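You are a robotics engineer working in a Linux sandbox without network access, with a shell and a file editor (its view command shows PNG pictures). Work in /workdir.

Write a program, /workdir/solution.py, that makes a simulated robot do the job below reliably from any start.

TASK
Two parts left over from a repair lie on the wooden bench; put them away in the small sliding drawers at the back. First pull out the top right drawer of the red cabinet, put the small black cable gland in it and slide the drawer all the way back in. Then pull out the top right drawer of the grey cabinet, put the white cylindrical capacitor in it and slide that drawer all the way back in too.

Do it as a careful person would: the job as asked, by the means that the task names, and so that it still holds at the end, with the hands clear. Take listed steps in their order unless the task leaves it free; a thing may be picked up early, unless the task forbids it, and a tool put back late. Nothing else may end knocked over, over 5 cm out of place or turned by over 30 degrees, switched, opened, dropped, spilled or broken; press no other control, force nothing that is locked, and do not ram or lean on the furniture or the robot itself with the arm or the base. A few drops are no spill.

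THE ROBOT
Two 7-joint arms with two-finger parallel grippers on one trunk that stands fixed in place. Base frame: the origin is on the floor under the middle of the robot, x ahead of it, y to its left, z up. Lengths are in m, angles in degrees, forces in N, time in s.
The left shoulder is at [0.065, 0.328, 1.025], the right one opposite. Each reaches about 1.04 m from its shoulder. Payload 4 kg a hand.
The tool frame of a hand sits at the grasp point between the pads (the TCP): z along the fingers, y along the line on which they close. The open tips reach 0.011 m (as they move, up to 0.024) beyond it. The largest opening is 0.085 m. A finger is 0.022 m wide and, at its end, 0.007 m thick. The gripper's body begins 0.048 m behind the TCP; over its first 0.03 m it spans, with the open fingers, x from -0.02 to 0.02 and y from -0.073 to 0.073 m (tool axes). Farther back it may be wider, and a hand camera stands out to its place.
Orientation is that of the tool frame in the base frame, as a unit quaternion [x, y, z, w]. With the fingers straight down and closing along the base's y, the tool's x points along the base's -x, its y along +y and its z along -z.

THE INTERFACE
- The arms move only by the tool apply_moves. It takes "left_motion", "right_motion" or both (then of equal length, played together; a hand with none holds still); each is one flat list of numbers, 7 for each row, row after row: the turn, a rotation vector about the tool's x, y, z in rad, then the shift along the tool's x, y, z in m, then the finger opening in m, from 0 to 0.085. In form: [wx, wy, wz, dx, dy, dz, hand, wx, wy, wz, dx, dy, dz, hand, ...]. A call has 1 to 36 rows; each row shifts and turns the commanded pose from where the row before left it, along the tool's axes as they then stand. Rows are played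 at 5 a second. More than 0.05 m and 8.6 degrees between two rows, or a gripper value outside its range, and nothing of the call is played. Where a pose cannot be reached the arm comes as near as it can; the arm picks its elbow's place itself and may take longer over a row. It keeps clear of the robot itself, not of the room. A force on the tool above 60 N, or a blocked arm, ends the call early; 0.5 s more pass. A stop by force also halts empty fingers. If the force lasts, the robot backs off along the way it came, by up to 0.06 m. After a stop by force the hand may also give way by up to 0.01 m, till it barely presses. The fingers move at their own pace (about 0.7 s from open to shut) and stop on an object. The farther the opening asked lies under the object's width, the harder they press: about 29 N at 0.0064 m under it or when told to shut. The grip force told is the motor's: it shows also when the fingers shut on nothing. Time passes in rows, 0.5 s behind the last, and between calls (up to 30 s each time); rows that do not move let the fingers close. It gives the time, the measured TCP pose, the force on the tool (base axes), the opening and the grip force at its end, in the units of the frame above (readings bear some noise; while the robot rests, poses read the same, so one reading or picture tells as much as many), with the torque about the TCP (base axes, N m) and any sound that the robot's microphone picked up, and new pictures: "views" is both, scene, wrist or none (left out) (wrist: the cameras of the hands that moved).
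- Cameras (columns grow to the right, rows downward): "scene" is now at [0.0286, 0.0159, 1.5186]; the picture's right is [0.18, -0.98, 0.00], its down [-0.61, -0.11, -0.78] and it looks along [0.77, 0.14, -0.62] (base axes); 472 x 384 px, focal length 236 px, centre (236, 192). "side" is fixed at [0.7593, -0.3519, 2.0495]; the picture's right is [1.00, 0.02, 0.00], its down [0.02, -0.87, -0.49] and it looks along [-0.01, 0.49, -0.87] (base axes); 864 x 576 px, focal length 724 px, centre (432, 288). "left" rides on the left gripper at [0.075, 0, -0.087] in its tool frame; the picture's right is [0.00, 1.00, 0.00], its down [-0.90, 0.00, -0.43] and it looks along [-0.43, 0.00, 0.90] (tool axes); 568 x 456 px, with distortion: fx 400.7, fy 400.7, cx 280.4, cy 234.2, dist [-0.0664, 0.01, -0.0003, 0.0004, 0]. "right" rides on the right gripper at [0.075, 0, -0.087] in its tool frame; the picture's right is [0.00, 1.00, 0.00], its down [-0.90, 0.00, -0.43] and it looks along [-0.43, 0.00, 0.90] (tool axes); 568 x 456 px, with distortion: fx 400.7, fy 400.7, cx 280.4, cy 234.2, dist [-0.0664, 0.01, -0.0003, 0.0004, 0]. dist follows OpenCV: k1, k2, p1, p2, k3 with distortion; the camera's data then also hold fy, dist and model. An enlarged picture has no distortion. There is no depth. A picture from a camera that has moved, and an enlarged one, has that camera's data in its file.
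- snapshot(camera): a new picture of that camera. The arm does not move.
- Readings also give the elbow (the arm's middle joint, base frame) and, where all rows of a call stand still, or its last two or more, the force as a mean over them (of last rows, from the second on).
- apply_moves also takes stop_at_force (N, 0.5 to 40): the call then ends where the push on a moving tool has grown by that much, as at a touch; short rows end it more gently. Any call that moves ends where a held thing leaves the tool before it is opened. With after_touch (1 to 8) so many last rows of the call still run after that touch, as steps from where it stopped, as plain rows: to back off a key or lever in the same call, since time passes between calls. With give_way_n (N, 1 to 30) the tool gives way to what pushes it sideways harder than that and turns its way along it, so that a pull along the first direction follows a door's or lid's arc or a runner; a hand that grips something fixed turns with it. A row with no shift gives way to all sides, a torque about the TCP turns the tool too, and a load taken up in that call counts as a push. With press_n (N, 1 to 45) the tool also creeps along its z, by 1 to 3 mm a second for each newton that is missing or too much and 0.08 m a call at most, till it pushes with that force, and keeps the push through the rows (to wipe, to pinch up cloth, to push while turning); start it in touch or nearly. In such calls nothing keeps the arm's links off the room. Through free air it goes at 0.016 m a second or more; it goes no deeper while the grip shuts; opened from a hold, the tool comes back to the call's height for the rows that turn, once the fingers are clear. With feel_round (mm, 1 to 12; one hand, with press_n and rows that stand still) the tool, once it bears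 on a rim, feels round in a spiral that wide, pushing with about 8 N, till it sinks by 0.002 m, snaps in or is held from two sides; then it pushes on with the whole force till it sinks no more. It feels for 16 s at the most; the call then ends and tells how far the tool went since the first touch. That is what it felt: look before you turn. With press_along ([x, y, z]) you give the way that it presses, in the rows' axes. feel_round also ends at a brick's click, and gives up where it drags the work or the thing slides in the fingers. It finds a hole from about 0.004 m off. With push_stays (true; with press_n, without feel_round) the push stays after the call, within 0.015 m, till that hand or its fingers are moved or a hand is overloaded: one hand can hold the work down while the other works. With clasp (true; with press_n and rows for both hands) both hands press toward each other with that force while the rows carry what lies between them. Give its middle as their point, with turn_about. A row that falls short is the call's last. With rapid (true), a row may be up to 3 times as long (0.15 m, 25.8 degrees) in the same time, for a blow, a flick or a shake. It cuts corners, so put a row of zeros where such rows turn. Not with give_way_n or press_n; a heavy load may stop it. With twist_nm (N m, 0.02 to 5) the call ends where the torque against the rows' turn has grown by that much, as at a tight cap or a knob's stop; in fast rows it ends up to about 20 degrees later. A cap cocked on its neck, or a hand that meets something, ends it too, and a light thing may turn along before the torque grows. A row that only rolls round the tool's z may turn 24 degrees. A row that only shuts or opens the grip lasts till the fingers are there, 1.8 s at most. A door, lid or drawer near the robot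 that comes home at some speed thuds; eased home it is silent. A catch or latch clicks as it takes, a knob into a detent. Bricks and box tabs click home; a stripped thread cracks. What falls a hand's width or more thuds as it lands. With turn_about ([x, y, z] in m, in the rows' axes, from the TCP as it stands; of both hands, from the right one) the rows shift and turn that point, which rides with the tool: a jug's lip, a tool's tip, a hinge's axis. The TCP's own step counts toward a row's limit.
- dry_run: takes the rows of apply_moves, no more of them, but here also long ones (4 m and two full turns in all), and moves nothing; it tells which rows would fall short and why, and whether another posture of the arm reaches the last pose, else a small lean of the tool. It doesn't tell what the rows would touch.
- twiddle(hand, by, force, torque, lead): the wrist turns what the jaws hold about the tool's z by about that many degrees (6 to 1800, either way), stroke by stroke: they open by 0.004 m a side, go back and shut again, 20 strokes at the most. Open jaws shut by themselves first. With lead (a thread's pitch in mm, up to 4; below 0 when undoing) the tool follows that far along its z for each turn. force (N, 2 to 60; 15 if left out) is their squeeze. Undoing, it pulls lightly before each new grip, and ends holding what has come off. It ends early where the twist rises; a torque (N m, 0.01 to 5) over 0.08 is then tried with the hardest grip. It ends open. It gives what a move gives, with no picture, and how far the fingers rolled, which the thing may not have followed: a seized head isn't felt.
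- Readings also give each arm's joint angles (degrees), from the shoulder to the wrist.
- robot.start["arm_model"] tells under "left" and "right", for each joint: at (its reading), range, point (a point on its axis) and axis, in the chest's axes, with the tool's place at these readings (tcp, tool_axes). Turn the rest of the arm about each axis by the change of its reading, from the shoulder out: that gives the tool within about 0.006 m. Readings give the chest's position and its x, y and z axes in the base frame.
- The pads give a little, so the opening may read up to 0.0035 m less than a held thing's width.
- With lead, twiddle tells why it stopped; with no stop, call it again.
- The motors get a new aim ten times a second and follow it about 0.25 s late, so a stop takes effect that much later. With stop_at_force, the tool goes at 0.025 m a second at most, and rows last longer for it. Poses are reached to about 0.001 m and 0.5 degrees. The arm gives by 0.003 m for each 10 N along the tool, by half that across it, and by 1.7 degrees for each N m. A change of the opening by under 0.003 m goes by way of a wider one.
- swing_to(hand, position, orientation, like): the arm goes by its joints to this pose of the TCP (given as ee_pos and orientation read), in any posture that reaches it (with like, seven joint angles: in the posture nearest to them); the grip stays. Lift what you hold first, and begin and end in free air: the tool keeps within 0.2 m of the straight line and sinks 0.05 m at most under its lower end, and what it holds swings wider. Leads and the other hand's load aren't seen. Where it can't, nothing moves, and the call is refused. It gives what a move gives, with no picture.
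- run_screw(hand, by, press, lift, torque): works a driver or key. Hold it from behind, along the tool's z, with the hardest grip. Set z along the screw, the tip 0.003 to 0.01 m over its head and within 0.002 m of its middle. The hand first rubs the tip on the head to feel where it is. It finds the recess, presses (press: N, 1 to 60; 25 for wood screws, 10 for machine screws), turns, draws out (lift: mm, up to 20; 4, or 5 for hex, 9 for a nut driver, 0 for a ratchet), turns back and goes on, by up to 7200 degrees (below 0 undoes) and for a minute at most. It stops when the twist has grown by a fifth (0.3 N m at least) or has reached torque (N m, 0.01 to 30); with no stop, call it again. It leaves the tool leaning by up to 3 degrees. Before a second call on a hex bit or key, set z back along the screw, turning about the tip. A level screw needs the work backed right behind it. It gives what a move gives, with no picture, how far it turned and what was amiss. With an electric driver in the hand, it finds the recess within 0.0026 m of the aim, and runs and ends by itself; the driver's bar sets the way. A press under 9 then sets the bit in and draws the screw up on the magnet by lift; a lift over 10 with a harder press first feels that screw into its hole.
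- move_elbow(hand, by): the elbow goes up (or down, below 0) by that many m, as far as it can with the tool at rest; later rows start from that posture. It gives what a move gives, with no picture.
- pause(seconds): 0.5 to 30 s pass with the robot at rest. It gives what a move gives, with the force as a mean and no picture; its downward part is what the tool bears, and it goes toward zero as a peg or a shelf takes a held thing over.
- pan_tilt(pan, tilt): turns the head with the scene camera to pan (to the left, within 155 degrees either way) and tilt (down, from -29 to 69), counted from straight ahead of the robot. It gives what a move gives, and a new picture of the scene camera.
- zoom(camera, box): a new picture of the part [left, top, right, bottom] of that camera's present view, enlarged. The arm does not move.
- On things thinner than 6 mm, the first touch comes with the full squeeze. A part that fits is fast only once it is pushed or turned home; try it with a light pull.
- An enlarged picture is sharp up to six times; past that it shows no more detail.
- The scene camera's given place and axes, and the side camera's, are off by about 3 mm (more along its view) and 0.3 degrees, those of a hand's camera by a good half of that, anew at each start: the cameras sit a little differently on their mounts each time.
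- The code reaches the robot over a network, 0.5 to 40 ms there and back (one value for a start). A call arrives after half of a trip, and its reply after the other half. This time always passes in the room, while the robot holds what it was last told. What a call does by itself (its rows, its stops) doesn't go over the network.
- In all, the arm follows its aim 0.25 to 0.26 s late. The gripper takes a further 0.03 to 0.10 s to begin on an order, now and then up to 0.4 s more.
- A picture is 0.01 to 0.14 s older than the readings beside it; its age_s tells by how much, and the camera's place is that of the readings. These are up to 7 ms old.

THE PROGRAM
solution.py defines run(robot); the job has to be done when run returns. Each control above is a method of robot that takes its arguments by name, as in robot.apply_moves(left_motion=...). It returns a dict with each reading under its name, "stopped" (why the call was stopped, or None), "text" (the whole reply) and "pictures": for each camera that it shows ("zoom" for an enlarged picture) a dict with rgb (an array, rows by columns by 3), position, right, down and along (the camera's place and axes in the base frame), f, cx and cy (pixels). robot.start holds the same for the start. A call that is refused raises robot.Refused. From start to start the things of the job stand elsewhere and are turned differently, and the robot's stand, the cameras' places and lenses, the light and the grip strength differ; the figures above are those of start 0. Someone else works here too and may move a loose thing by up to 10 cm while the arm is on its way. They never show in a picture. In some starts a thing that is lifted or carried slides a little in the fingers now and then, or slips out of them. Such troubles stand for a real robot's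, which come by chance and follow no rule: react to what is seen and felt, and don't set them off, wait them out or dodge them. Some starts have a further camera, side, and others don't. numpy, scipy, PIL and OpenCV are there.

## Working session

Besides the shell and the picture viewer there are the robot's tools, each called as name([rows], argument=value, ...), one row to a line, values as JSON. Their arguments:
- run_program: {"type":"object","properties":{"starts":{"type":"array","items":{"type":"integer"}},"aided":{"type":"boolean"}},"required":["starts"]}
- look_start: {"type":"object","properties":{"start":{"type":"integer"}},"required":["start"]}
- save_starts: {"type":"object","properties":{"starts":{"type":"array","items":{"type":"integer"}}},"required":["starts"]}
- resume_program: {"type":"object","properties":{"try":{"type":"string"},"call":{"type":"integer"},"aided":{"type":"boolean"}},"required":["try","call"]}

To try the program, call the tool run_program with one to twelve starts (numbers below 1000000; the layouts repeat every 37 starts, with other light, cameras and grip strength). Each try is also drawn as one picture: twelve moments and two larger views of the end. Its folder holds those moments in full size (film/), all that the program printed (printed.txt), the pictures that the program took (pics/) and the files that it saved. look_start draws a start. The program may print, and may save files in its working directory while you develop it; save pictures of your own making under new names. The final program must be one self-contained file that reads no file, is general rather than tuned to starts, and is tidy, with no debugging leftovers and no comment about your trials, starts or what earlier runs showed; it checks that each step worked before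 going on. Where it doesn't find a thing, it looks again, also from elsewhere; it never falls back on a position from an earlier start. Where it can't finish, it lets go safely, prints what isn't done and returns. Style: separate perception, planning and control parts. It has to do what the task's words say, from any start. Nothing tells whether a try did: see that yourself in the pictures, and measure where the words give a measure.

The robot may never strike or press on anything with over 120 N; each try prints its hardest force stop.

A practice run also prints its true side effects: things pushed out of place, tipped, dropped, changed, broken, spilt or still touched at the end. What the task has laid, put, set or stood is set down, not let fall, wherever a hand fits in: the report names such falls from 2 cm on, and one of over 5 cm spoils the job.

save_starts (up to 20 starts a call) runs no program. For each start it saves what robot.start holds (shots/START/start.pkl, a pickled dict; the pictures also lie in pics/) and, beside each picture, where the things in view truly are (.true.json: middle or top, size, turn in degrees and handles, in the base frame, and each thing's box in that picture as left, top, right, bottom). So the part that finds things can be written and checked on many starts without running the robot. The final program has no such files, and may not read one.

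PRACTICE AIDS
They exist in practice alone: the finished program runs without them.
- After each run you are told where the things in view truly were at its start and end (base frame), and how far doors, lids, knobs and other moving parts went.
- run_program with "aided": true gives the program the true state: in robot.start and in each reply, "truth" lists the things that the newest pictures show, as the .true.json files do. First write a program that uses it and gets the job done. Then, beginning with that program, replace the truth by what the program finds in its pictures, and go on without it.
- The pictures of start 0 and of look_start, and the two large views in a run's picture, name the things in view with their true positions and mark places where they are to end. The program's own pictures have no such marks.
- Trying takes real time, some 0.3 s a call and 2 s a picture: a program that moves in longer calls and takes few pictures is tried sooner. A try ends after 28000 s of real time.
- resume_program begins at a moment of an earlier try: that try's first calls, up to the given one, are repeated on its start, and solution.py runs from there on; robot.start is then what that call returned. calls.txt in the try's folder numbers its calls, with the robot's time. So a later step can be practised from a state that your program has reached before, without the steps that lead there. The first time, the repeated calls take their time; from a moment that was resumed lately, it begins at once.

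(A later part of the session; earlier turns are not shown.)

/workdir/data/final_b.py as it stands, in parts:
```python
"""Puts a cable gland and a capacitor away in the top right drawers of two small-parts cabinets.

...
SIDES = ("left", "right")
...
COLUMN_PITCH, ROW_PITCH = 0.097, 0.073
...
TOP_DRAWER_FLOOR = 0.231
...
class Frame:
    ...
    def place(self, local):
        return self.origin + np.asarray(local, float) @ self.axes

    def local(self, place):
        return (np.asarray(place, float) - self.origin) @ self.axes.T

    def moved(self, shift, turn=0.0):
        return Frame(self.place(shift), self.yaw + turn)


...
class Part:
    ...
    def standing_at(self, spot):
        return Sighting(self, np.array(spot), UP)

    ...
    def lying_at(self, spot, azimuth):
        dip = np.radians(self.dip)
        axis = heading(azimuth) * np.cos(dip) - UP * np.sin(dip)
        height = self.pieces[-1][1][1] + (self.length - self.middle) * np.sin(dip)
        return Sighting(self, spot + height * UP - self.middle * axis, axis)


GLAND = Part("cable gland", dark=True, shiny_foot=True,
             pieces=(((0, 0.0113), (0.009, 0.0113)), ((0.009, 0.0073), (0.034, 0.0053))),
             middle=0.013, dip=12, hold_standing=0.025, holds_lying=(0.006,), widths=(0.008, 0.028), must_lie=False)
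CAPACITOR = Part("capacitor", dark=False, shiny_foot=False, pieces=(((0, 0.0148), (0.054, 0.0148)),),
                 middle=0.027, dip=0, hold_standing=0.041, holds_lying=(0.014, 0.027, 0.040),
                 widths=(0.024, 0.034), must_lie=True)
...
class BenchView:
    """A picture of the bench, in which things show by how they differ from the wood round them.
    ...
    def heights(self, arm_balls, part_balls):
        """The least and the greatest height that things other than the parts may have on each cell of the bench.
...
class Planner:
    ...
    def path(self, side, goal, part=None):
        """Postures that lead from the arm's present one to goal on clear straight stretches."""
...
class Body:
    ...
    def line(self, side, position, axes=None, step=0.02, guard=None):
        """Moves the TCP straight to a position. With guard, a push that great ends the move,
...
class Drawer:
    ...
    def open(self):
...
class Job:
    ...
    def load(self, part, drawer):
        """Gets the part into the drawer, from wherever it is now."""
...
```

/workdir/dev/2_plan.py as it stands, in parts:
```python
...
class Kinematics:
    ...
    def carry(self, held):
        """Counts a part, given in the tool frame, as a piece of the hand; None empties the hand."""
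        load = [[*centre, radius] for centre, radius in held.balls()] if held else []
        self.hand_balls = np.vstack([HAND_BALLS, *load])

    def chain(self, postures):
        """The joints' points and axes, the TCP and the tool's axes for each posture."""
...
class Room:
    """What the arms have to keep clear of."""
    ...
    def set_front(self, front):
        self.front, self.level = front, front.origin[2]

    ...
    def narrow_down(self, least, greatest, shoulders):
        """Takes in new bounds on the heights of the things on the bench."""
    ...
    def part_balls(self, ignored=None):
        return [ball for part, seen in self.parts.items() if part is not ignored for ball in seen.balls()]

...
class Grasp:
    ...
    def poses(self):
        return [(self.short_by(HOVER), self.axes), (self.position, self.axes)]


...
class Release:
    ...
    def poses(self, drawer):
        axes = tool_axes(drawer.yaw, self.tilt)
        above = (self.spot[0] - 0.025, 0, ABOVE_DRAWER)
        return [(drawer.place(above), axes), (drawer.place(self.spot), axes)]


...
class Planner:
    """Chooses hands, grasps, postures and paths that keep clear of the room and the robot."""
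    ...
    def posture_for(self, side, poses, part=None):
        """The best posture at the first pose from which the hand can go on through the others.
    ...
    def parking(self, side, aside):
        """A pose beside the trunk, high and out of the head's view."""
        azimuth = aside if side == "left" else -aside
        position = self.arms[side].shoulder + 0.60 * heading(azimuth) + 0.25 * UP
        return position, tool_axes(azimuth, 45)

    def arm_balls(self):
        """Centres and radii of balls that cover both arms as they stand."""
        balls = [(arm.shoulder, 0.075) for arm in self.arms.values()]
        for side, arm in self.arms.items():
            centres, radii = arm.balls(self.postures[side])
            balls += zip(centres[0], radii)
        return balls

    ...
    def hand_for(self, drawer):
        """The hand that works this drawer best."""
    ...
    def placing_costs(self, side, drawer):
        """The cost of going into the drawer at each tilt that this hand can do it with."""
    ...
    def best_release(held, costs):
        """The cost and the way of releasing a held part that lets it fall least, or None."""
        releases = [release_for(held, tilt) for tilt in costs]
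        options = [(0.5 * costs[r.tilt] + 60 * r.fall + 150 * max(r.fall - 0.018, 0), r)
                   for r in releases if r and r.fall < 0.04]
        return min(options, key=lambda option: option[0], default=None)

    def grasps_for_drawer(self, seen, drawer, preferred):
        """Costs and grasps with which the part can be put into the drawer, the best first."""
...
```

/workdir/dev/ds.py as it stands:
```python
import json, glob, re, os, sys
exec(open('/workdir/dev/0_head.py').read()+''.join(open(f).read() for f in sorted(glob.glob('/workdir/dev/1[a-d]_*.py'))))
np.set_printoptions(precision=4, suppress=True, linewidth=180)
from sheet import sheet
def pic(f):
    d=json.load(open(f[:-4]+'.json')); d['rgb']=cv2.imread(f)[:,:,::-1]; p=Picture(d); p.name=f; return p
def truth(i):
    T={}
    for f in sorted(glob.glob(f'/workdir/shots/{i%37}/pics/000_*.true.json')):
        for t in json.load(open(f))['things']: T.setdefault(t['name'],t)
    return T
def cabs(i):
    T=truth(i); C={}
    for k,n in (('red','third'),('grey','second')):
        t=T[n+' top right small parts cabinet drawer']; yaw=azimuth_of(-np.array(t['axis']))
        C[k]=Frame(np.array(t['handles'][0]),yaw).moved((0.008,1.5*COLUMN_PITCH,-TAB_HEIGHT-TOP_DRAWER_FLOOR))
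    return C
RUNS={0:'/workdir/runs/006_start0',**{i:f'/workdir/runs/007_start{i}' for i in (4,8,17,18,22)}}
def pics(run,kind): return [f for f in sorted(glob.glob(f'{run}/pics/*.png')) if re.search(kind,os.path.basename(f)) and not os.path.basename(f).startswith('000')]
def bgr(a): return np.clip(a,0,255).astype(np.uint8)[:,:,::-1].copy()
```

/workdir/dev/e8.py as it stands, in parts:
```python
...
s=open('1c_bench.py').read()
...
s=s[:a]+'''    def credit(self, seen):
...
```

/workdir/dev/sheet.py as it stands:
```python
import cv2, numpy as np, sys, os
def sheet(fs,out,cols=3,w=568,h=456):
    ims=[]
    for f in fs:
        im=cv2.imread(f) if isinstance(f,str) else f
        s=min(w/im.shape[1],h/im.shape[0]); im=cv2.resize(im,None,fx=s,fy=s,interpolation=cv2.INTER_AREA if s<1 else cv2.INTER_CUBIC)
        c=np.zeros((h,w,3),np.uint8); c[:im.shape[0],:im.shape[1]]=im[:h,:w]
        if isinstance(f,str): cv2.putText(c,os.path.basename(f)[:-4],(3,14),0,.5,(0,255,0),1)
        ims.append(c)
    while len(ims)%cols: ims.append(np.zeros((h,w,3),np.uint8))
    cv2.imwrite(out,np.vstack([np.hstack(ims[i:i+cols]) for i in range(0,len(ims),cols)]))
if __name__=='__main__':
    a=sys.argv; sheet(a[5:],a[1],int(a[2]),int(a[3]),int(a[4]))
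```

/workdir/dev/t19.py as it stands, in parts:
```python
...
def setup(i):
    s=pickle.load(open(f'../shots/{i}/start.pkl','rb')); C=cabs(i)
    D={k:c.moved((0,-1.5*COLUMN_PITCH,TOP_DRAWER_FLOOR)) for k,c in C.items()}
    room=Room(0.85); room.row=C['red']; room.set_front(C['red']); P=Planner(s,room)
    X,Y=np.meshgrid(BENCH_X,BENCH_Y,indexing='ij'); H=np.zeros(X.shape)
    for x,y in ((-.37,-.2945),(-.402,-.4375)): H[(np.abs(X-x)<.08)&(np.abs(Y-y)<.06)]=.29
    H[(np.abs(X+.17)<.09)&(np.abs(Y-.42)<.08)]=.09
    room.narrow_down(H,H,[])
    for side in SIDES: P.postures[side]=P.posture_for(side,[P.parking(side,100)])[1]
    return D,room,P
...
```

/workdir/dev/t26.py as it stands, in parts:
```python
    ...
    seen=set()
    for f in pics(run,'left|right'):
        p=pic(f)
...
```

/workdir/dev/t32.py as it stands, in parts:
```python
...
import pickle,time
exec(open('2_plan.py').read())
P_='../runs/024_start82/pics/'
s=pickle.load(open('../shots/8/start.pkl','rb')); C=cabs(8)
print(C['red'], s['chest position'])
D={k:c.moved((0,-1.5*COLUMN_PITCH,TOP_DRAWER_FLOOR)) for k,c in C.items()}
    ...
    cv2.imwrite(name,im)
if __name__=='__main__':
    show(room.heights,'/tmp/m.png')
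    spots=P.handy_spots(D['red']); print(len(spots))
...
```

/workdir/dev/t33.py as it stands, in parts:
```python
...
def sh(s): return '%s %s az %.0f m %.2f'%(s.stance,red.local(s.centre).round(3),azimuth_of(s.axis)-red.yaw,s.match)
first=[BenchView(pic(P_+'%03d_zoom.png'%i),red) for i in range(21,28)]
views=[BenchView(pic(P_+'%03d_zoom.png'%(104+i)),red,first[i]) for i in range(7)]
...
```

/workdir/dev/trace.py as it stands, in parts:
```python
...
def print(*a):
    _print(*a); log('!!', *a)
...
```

```bash
cd /workdir/dev; cat > t35.py <<'EOF'
# where were parts picked (from the hover pictures), in the red cabinet's frame
from ds import *
for run in sorted(glob.glob('../runs/017_*')+glob.glob('../runs/02[4-6]_*')):
    txt=open(run+'/printed.txt').read()
    if 'slipped' not in txt and 'left the tool' not in txt and 'missed' not in txt: continue
    i=int(run.split('start')[1]); red=cabs(i)['red']; T=truth(i)
    print(os.path.basename(run), [l.replace('Trying again: the ','')[:22] for l in txt.split('\n') if 'slipped' in l or 'left the' in l or 'missed' in l])
    print('   start: gland',red.local(T['cable gland']['centre'])[:2].round(2),'cap',red.local(T['capacitor']['centre'])[:2].round(2))
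    out=[]
    for f in pics(run,'left|right'):
        d=json.load(open(f[:-4]+'.json')); r,dn,al=(np.array(d[k]) for k in ('right','down','along'))
        z=-0.432*dn+0.902*al; x=np.cross(r,z); tcp=np.array(d['position'])-0.075*x+0.087*z
        l=red.local(tcp)
        if l[2]<0.135: out.append('%s(%.2f,%.2f,%.2f)'%(os.path.basename(f)[:5],*l))
    print('   ',' '.join(out[:14]))
EOF
python3 t35.py
```

```text
017_start31 ['cable gland slipped ou', 'cable gland slipped ou', 'capacitor slipped out ', 'left hand did not get ', 'left hand did not get ', 'capacitor slipped out ']
   start: gland [-0.35  0.12] cap [-0.26 -0.07]
    064_r(-0.35,0.12,0.12) 104_l(-0.25,0.22,0.11) 119_r(-0.19,0.32,0.11) 155_l(-0.15,0.15,0.11) 162_l(-0.14,0.19,0.07) 189_r(-0.34,0.06,0.11) 192_r(-0.33,0.06,0.11) 265_l(-0.26,-0.06,0.13) 301_r(-0.16,0.05,0.13) 316_l(-0.09,-0.02,0.10) 350_r(-0.16,0.04,0.13) 365_l(-0.09,-0.03,0.10) 398_r(-0.14,0.01,0.13) 413_l(-0.10,-0.08,0.10)
017_start34 ['fingers missed the tab', 'fingers missed the tab', 'Not done: putting the ']
   start: gland [-0.42  0.11] cap [-0.24  0.01]
    
017_start36 ['right hand did not get', 'fingers missed the cab']
   start: gland [-0.34  0.21] cap [-0.33  0.03]
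    065_r(-0.33,0.22,0.11) 100_l(-0.39,0.12,0.11) 115_r(-0.34,0.21,0.12) 150_l(-0.30,0.26,0.10) 163_r(-0.30,0.14,0.12) 229_l(-0.33,0.03,0.13)
024_start79 ['capacitor slipped out ']
   start: gland [-0.28  0.11] cap [-0.43 -0.04]
    069_r(-0.28,0.11,0.12) 141_l(-0.43,-0.04,0.13) 177_l(-0.22,0.26,0.11) 185_l(-0.16,0.29,0.07) 202_l(-0.32,0.19,0.11) 206_l(-0.33,0.21,0.11)
024_start82 ['cable gland slipped ou', 'capacitor slipped out ']
   start: gland [-0.5   0.12] cap [-0.36  0.03]
    059_r(-0.50,0.12,0.12) 120_r(-0.11,-0.17,0.10) 145_r(-0.11,-0.17,0.10) 173_r(-0.11,-0.17,0.10) 197_r(-0.11,-0.17,0.10) 221_r(-0.11,-0.17,0.10) 245_r(-0.11,-0.17,0.10) 269_r(-0.11,-0.17,0.10) 293_r(-0.11,-0.17,0.10) 319_r(-0.11,-0.17,0.10) 341_r(-0.11,-0.17,0.10) 364_r(-0.11,-0.17,0.10) 406_r(-0.36,0.03,0.13) 434_r(-0.22,0.17,0.12)
024_start83 ['cable gland slipped ou', 'capacitor slipped out ', 'capacitor slipped out ']
   start: gland [-0.36  0.22] cap [-0.45  0.  ]
    065_r(-0.36,0.22,0.11) 103_r(-0.19,0.03,0.11) 109_r(-0.18,-0.01,0.07) 127_r(-0.26,0.05,0.10) 198_l(-0.45,0.00,0.13) 234_r(-0.21,-0.04,0.11) 240_r(-0.16,-0.15,0.11) 278_r(-0.17,0.14,0.11) 285_r(-0.14,0.09,0.07) 310_l(-0.32,0.19,0.11)
024_start86 ['fingers missed the cab', 'capacitor slipped out ']
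   start: gland [-0.43  0.22] cap [-0.36 -0.04]
    066_r(-0.43,0.22,0.11) 106_r(-0.39,0.19,0.11) 112_r(-0.46,0.27,0.12) 188_l(-0.36,-0.04,0.13) 224_r(-0.22,0.12,0.13) 239_l(-0.15,0.05,0.10)
025_start91 ['cable gland slipped ou', 'left hand did not get ']
   start: gland [-0.2   0.19] cap [-0.39 -0.06]
    066_r(-0.20,0.19,0.11) 101_l(-0.14,0.29,0.11) 115_r(-0.13,0.39,0.11) 187_l(-0.39,-0.06,0.12) 221_l(-0.40,0.09,0.11) 230_l(-0.41,-0.03,0.10)
025_start94 ['cable gland slipped ou', 'left hand did not get ', 'cable gland slipped ou', 'capacitor slipped out ']
   start: gland [-0.39  0.15] cap [-0.24 -0.12]
    067_l(-0.40,0.14,0.12) 102_l(-0.31,0.19,0.11) 113_l(-0.33,0.09,0.10) 148_l(-0.52,0.01,0.11) 156_l(-0.42,0.08,0.10) 188_l(-0.24,0.09,0.11) 198_l(-0.27,-0.01,0.10) 267_l(-0.24,-0.12,0.13) 299_l(-0.44,0.64,0.12) 308_l(-0.18,-0.05,0.12) 318_l(-0.13,-0.14,0.10)
025_start95 ['cable gland slipped ou', 'right hand did not get']
   start: gland [-0.26  0.14] cap [-0.21 -0.  ]
    062_r(-0.26,0.13,0.12) 095_l(-0.16,0.19,0.11) 110_r(-0.08,0.12,0.10) 139_r(-0.16,0.13,0.10) 145_r(-0.12,0.12,0.07) 163_r(-0.25,-0.15,0.11) 230_l(-0.21,-0.01,0.13)
025_start96 ['fingers missed the cab']
   start: gland [-0.24  0.11] cap [-0.5  -0.02]
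    066_r(-0.24,0.11,0.11) 100_r(-0.25,0.18,0.11) 107_r(-0.17,0.11,0.12) 185_l(-0.50,-0.02,0.13)
026_start104 ['fingers missed the cab', 'capacitor slipped out ']
   start: gland [-0.48  0.12] cap [-0.3   0.03]
    067_r(-0.48,0.13,0.11) 103_l(-0.44,0.28,0.11) 119_r(-0.50,0.18,0.12) 187_l(-0.29,0.03,0.13) 224_r(-0.28,0.07,0.13) 238_l(-0.16,0.02,0.11)
026_start105 ['capacitor slipped out ']
   start: gland [-0.35  0.12] cap [-0.26 -0.07]
    067_r(-0.35,0.12,0.12) 140_l(-0.26,-0.07,0.13) 174_l(-0.15,0.08,0.12) 182_l(-0.14,0.16,0.07) 199_l(-0.26,0.30,0.11)
026_start107 ['cable gland slipped ou', 'cable gland slipped ou', 'capacitor slipped out ']
   start: gland [-0.45  0.2 ] cap [-0.26 -0.03]
    064_r(-0.45,0.19,0.12) 101_l(-0.13,0.61,0.11) 108_l(-0.09,0.58,0.07) 152_r(-0.46,-0.52,0.10) 154_r(-0.43,-0.51,0.13) 194_l(-0.10,-0.20,0.09) 196_l(-0.10,-0.23,0.13) 220_r(-0.10,-0.21,0.10) 274_r(-0.46,-0.53,0.09) 276_r(-0.44,-0.52,0.13) 299_r(-0.14,-0.23,0.11) 323_r(-0.14,-0.23,0.11) 347_r(-0.14,-0.23,0.11) 361_l(-0.20,0.31,0.11)
026_start109 ['cable gland slipped ou']
   start: gland [-0.3   0.16] cap [-0.5 -0. ]
    064_r(-0.30,0.15,0.11) 096_l(-0.22,0.18,0.11) 111_r(-0.14,0.24,0.10) 178_l(-0.49,-0.01,0.13)
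```

```bash
cd /workdir/dev; cat > t36.py <<'EOF'
# ground tracks of the present carry paths
from ds import *
import pickle,time
from multiprocessing import Pool
exec(open('2_plan.py').read())
def setup(i):
    s=pickle.load(open(f'../shots/{i}/start.pkl','rb')); C=cabs(i)
    D={k:c.moved((0,-1.5*COLUMN_PITCH,TOP_DRAWER_FLOOR)) for k,c in C.items()}
    room=Room(0.85); room.row=C['red']; room.set_front(C['red']); P=Planner(s,room)
    for side in SIDES: P.postures[side]=(P.posture_for(side,[P.parking(side,100)]))[1]
    run=glob.glob(f'../runs/02[4-6]_start{i+74 if i>2 else i+111}')[0]
    sc=pics(run,'scene')
    T=truth(i); room.parts={p:p.standing_at(np.append(T[p.name]['centre'][:2],0.85)) for p in (GLAND,CAPACITOR)}
    zs=[f for f in sc if os.path.exists(f.replace(os.path.basename(f),'%03d_zoom.png'%(int(os.path.basename(f)[:3])+3)))]
    b=BenchView(pic(zs[0] if len(zs)==1 else [f for f in zs if not os.path.exists(f.replace(os.path.basename(f),'%03d_scene.png'%(int(os.path.basename(f)[:3])+2)))][0]),room.row).heights(P.arm_balls(),room.part_balls())
    room.narrow_down(*b,[a.shoulder for a in P.arms.values()])
    return D,room,P
def track(P,side,corners):
    q=np.vstack([np.linspace(a,b,30) for a,b in zip(corners,corners[1:])]); return P.arms[side].chain(q)[2]
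def one(k):
    i=[33,8,4,13,17,22,20,21,0,25,15,23][k%12]; D,room,P=setup(i); rnd=np.random.default_rng(k); R=[]
    for part,col in ((GLAND,'red'),(CAPACITOR,'grey')):
      for lying in (0,1,1):
        d=D[col]; room.open_drawers={col:d}; seen=room.parts[part]
        if lying: seen=part.lying_at(room.row.place((rnd.uniform(-.4,-.15),rnd.uniform(-.1,.3),0)),rnd.uniform(0,360))
        keep=room.parts.pop(part)
        o=P.grasps_for_drawer(seen,d,P.hand_for(d))
        if o:
            g=o[0][1]; old=P.postures[g.side]; P.postures[g.side]=g.posture; P.arms[g.side].carry(g.held)
            r=P.best_release(g.held,P.placing_costs(g.side,d))[1]
            goal=P.posture_for(g.side,r.poses(d))[1]
            try:
                c=P.path(g.side,goal); t=room.row.local(track(P,g.side,c)); R.append((i,part.name,lying,t,np.abs(np.diff(c,axis=0)).max(1).sum()))
            except Trouble as e: print(i,e)
            P.arms[g.side].carry(None); P.postures[g.side]=old
        room.parts[part]=keep
    return R
if __name__=='__main__':
    R=sum(Pool(2).map(one,range(12)),[])
    im=np.full((620,1500,3),255,np.uint8)
    top=lambda p:(int(500-p[1]*600),int(60-p[0]*700)); sd=lambda p:(int(1450+p[0]*700),int(560-p[2]*900))
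    cv2.line(im,top((0,.8)),top((0,-.7)),(0,0,0),2); cv2.line(im,top((-.62,.8)),top((-.62,-.7)),(0,0,0),1)
    for x,y,a,b in ((-.37,-.2945,.07,.05),(-.402,-.4375,.07,.05),(-.16,-.34,.08,.08),(-.21,-.56,.04,.09),(-.17,.42,.07,.07),(-.07,-.1455,.07,.04),(-.07,.2845,.07,.04)): cv2.rectangle(im,top((x-a,y-b)),top((x+a,y+b)),(90,90,90),2)
    cv2.line(im,sd((-.7,0,0)),sd((0,0,0)),(0,0,0),2); cv2.rectangle(im,sd((-.125,0,.231)),sd((0,0,.291)),(0,0,0),2)
    for i,n,ly,t,L in R:
        col={('cable gland',0):(0,0,220),('cable gland',1):(0,160,255),('capacitor',0):(220,0,0),('capacitor',1):(200,200,0)}[n,ly]
        for f in (top,sd): cv2.polylines(im,[np.array([f(p) for p in t])],False,col,1,cv2.LINE_AA)
    cv2.imwrite('/tmp/m.png',im)
    for n in ('cable gland','capacitor'):
        for ly in (0,1):
            X=[(np.linalg.norm(np.diff(t,axis=0),axis=1).sum(),t[:,2].max(),L) for i,m,l,t,L in R if m==n and l==ly]; print(n,ly,len(X),'len,maxh,joint sweep: median',np.median(X,0),'max',np.max(X,0))
EOF
time python3 t36.py
```

```text
cable gland 0 12 len,maxh,joint sweep: median [ 0.6297  0.4341 61.0312] max [  0.7902   0.5014 152.0336]
cable gland 1 20 len,maxh,joint sweep: median [ 0.5961  0.3892 94.2695] max [  1.2816   0.5377 188.4243]
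capacitor 0 12 len,maxh,joint sweep: median [ 0.6403  0.4512 47.7331] max [  0.9048   0.5462 145.1225]
capacitor 1 24 len,maxh,joint sweep: median [ 0.5681  0.4122 82.2354] max [  1.1244   0.5683 182.5528]
real	1m5.426s
user	1m53.487s
sys	0m0.546s
```

View /tmp/m.png

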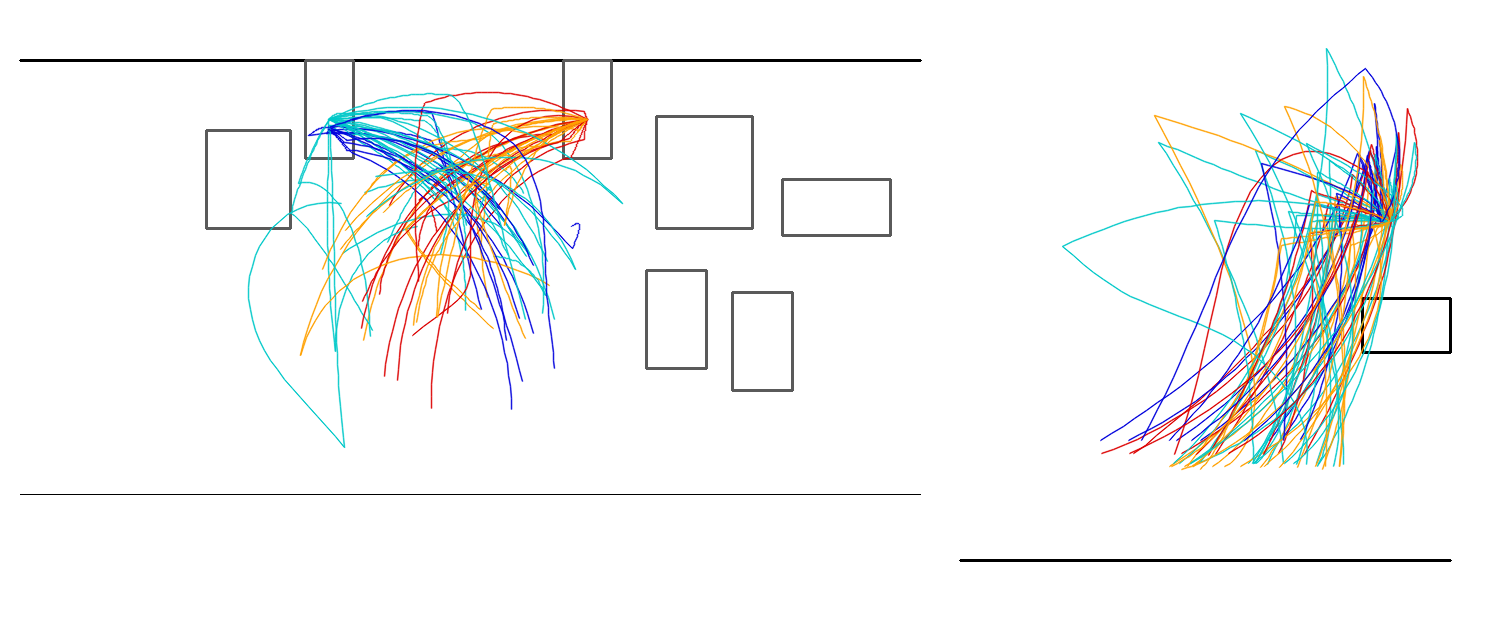

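```bash
cd /workdir/dev; P=../runs/026_start107/pics; python3 sheet.py /tmp/s.png 3 568 456 $P/152_right.png $P/154_right.png $P/220_right.png $P/222_right.png $P/299_right.png $P/301_right.png
```

```text
(no output)
```

View /tmp/s.png

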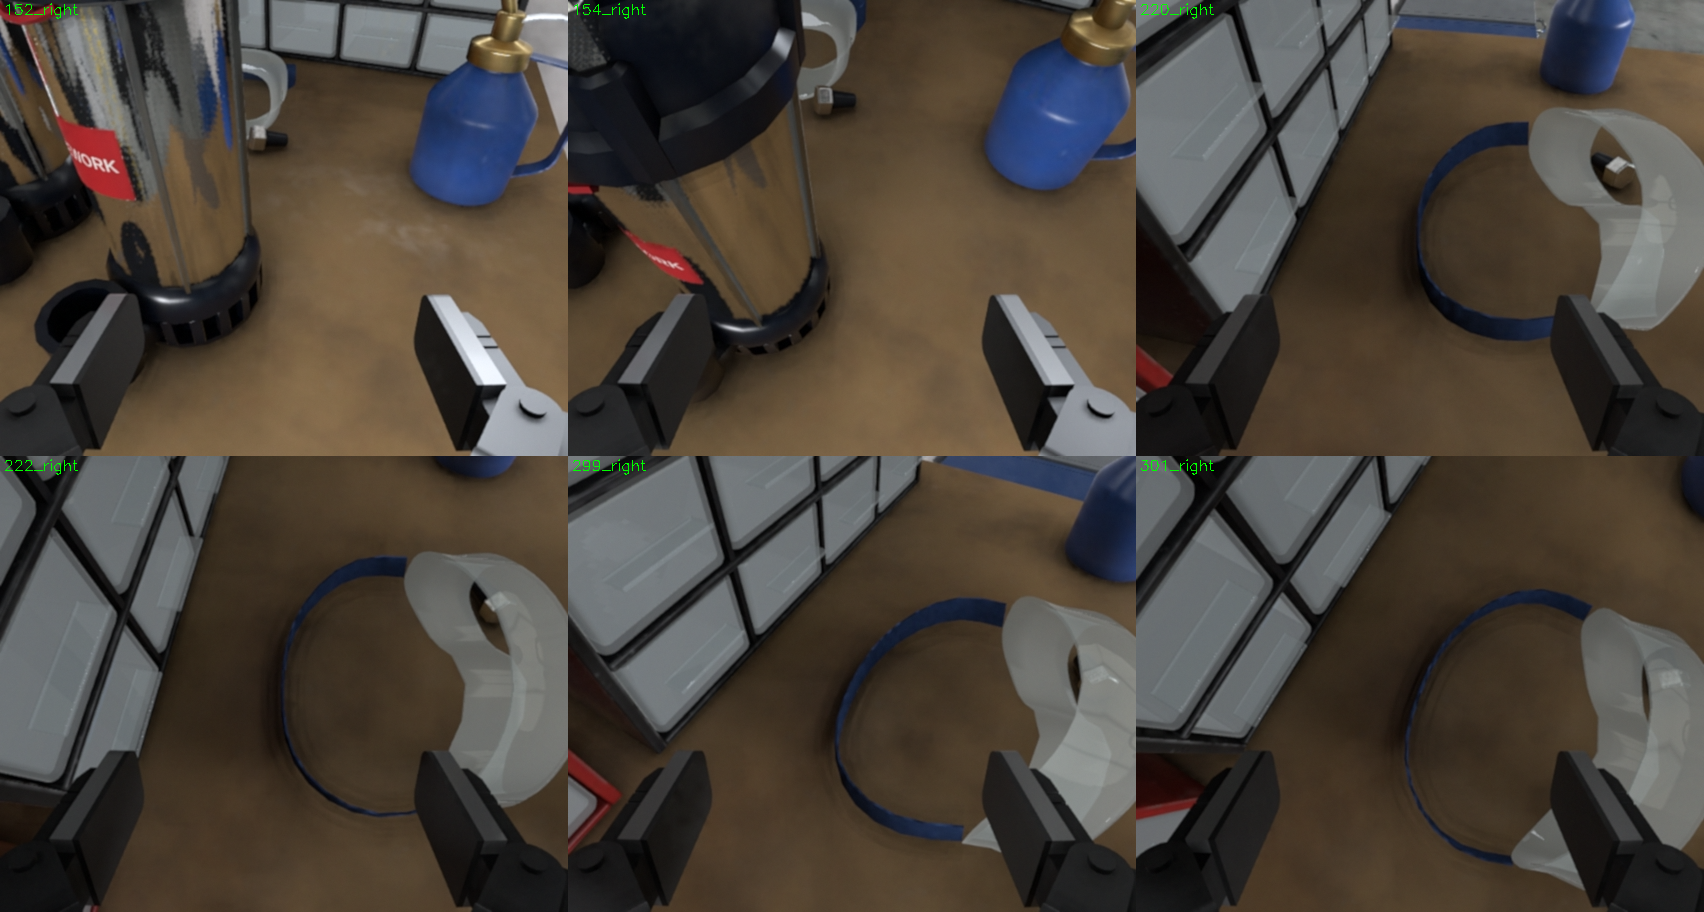

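```bash
cd /workdir; cmp solution.py data/final_b.py && echo "solution.py unchanged"; n=0; for r in runs/02[4-6]_start*; do cmp -s $r/solution.py solution.py && n=$((n+1)); done; echo "tries with this file: $n"
echo "slips:"; grep -c -E "slipped|left the tool" runs/02[4-6]_start*/printed.txt | grep -v ':0' | tr '\n' ' '; echo; cat runs/02[4-6]_start*/printed.txt | grep -c -E "slipped|left the tool"
echo "misses:"; grep -c "fingers missed" runs/02[4-6]_start*/printed.txt | grep -v ':0'
echo "not done:"; grep -l "Not done" runs/02[4-6]_start*/printed.txt
echo "other messages:"; cat runs/02[4-6]_start*/printed.txt | grep -v -E "slipped|left the tool|fingers missed|no hand can get|Both parts" | sort | uniq -c
grep -n -E "open\(|truth|pickle|imwrite|imread" solution.py
```

```text
solution.py unchanged
tries with this file: 36
slips:
runs/024_start79/printed.txt:1 runs/024_start82/printed.txt:2 runs/024_start83/printed.txt:3 runs/024_start86/printed.txt:1 runs/025_start91/printed.txt:2 runs/025_start94/printed.txt:4 runs/025_start95/printed.txt:2 runs/026_start104/printed.txt:1 runs/026_start105/printed.txt:1 runs/026_start107/printed.txt:3 runs/026_start109/printed.txt:1 
21
misses:
runs/024_start86/printed.txt:1
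runs/025_start96/printed.txt:1
runs/026_start104/printed.txt:1
not done:
runs/024_start82/printed.txt
runs/026_start107/printed.txt
other messages:
1338:    def is_open(self):
1401:    def open(self):
1629:            drawer.open()
```

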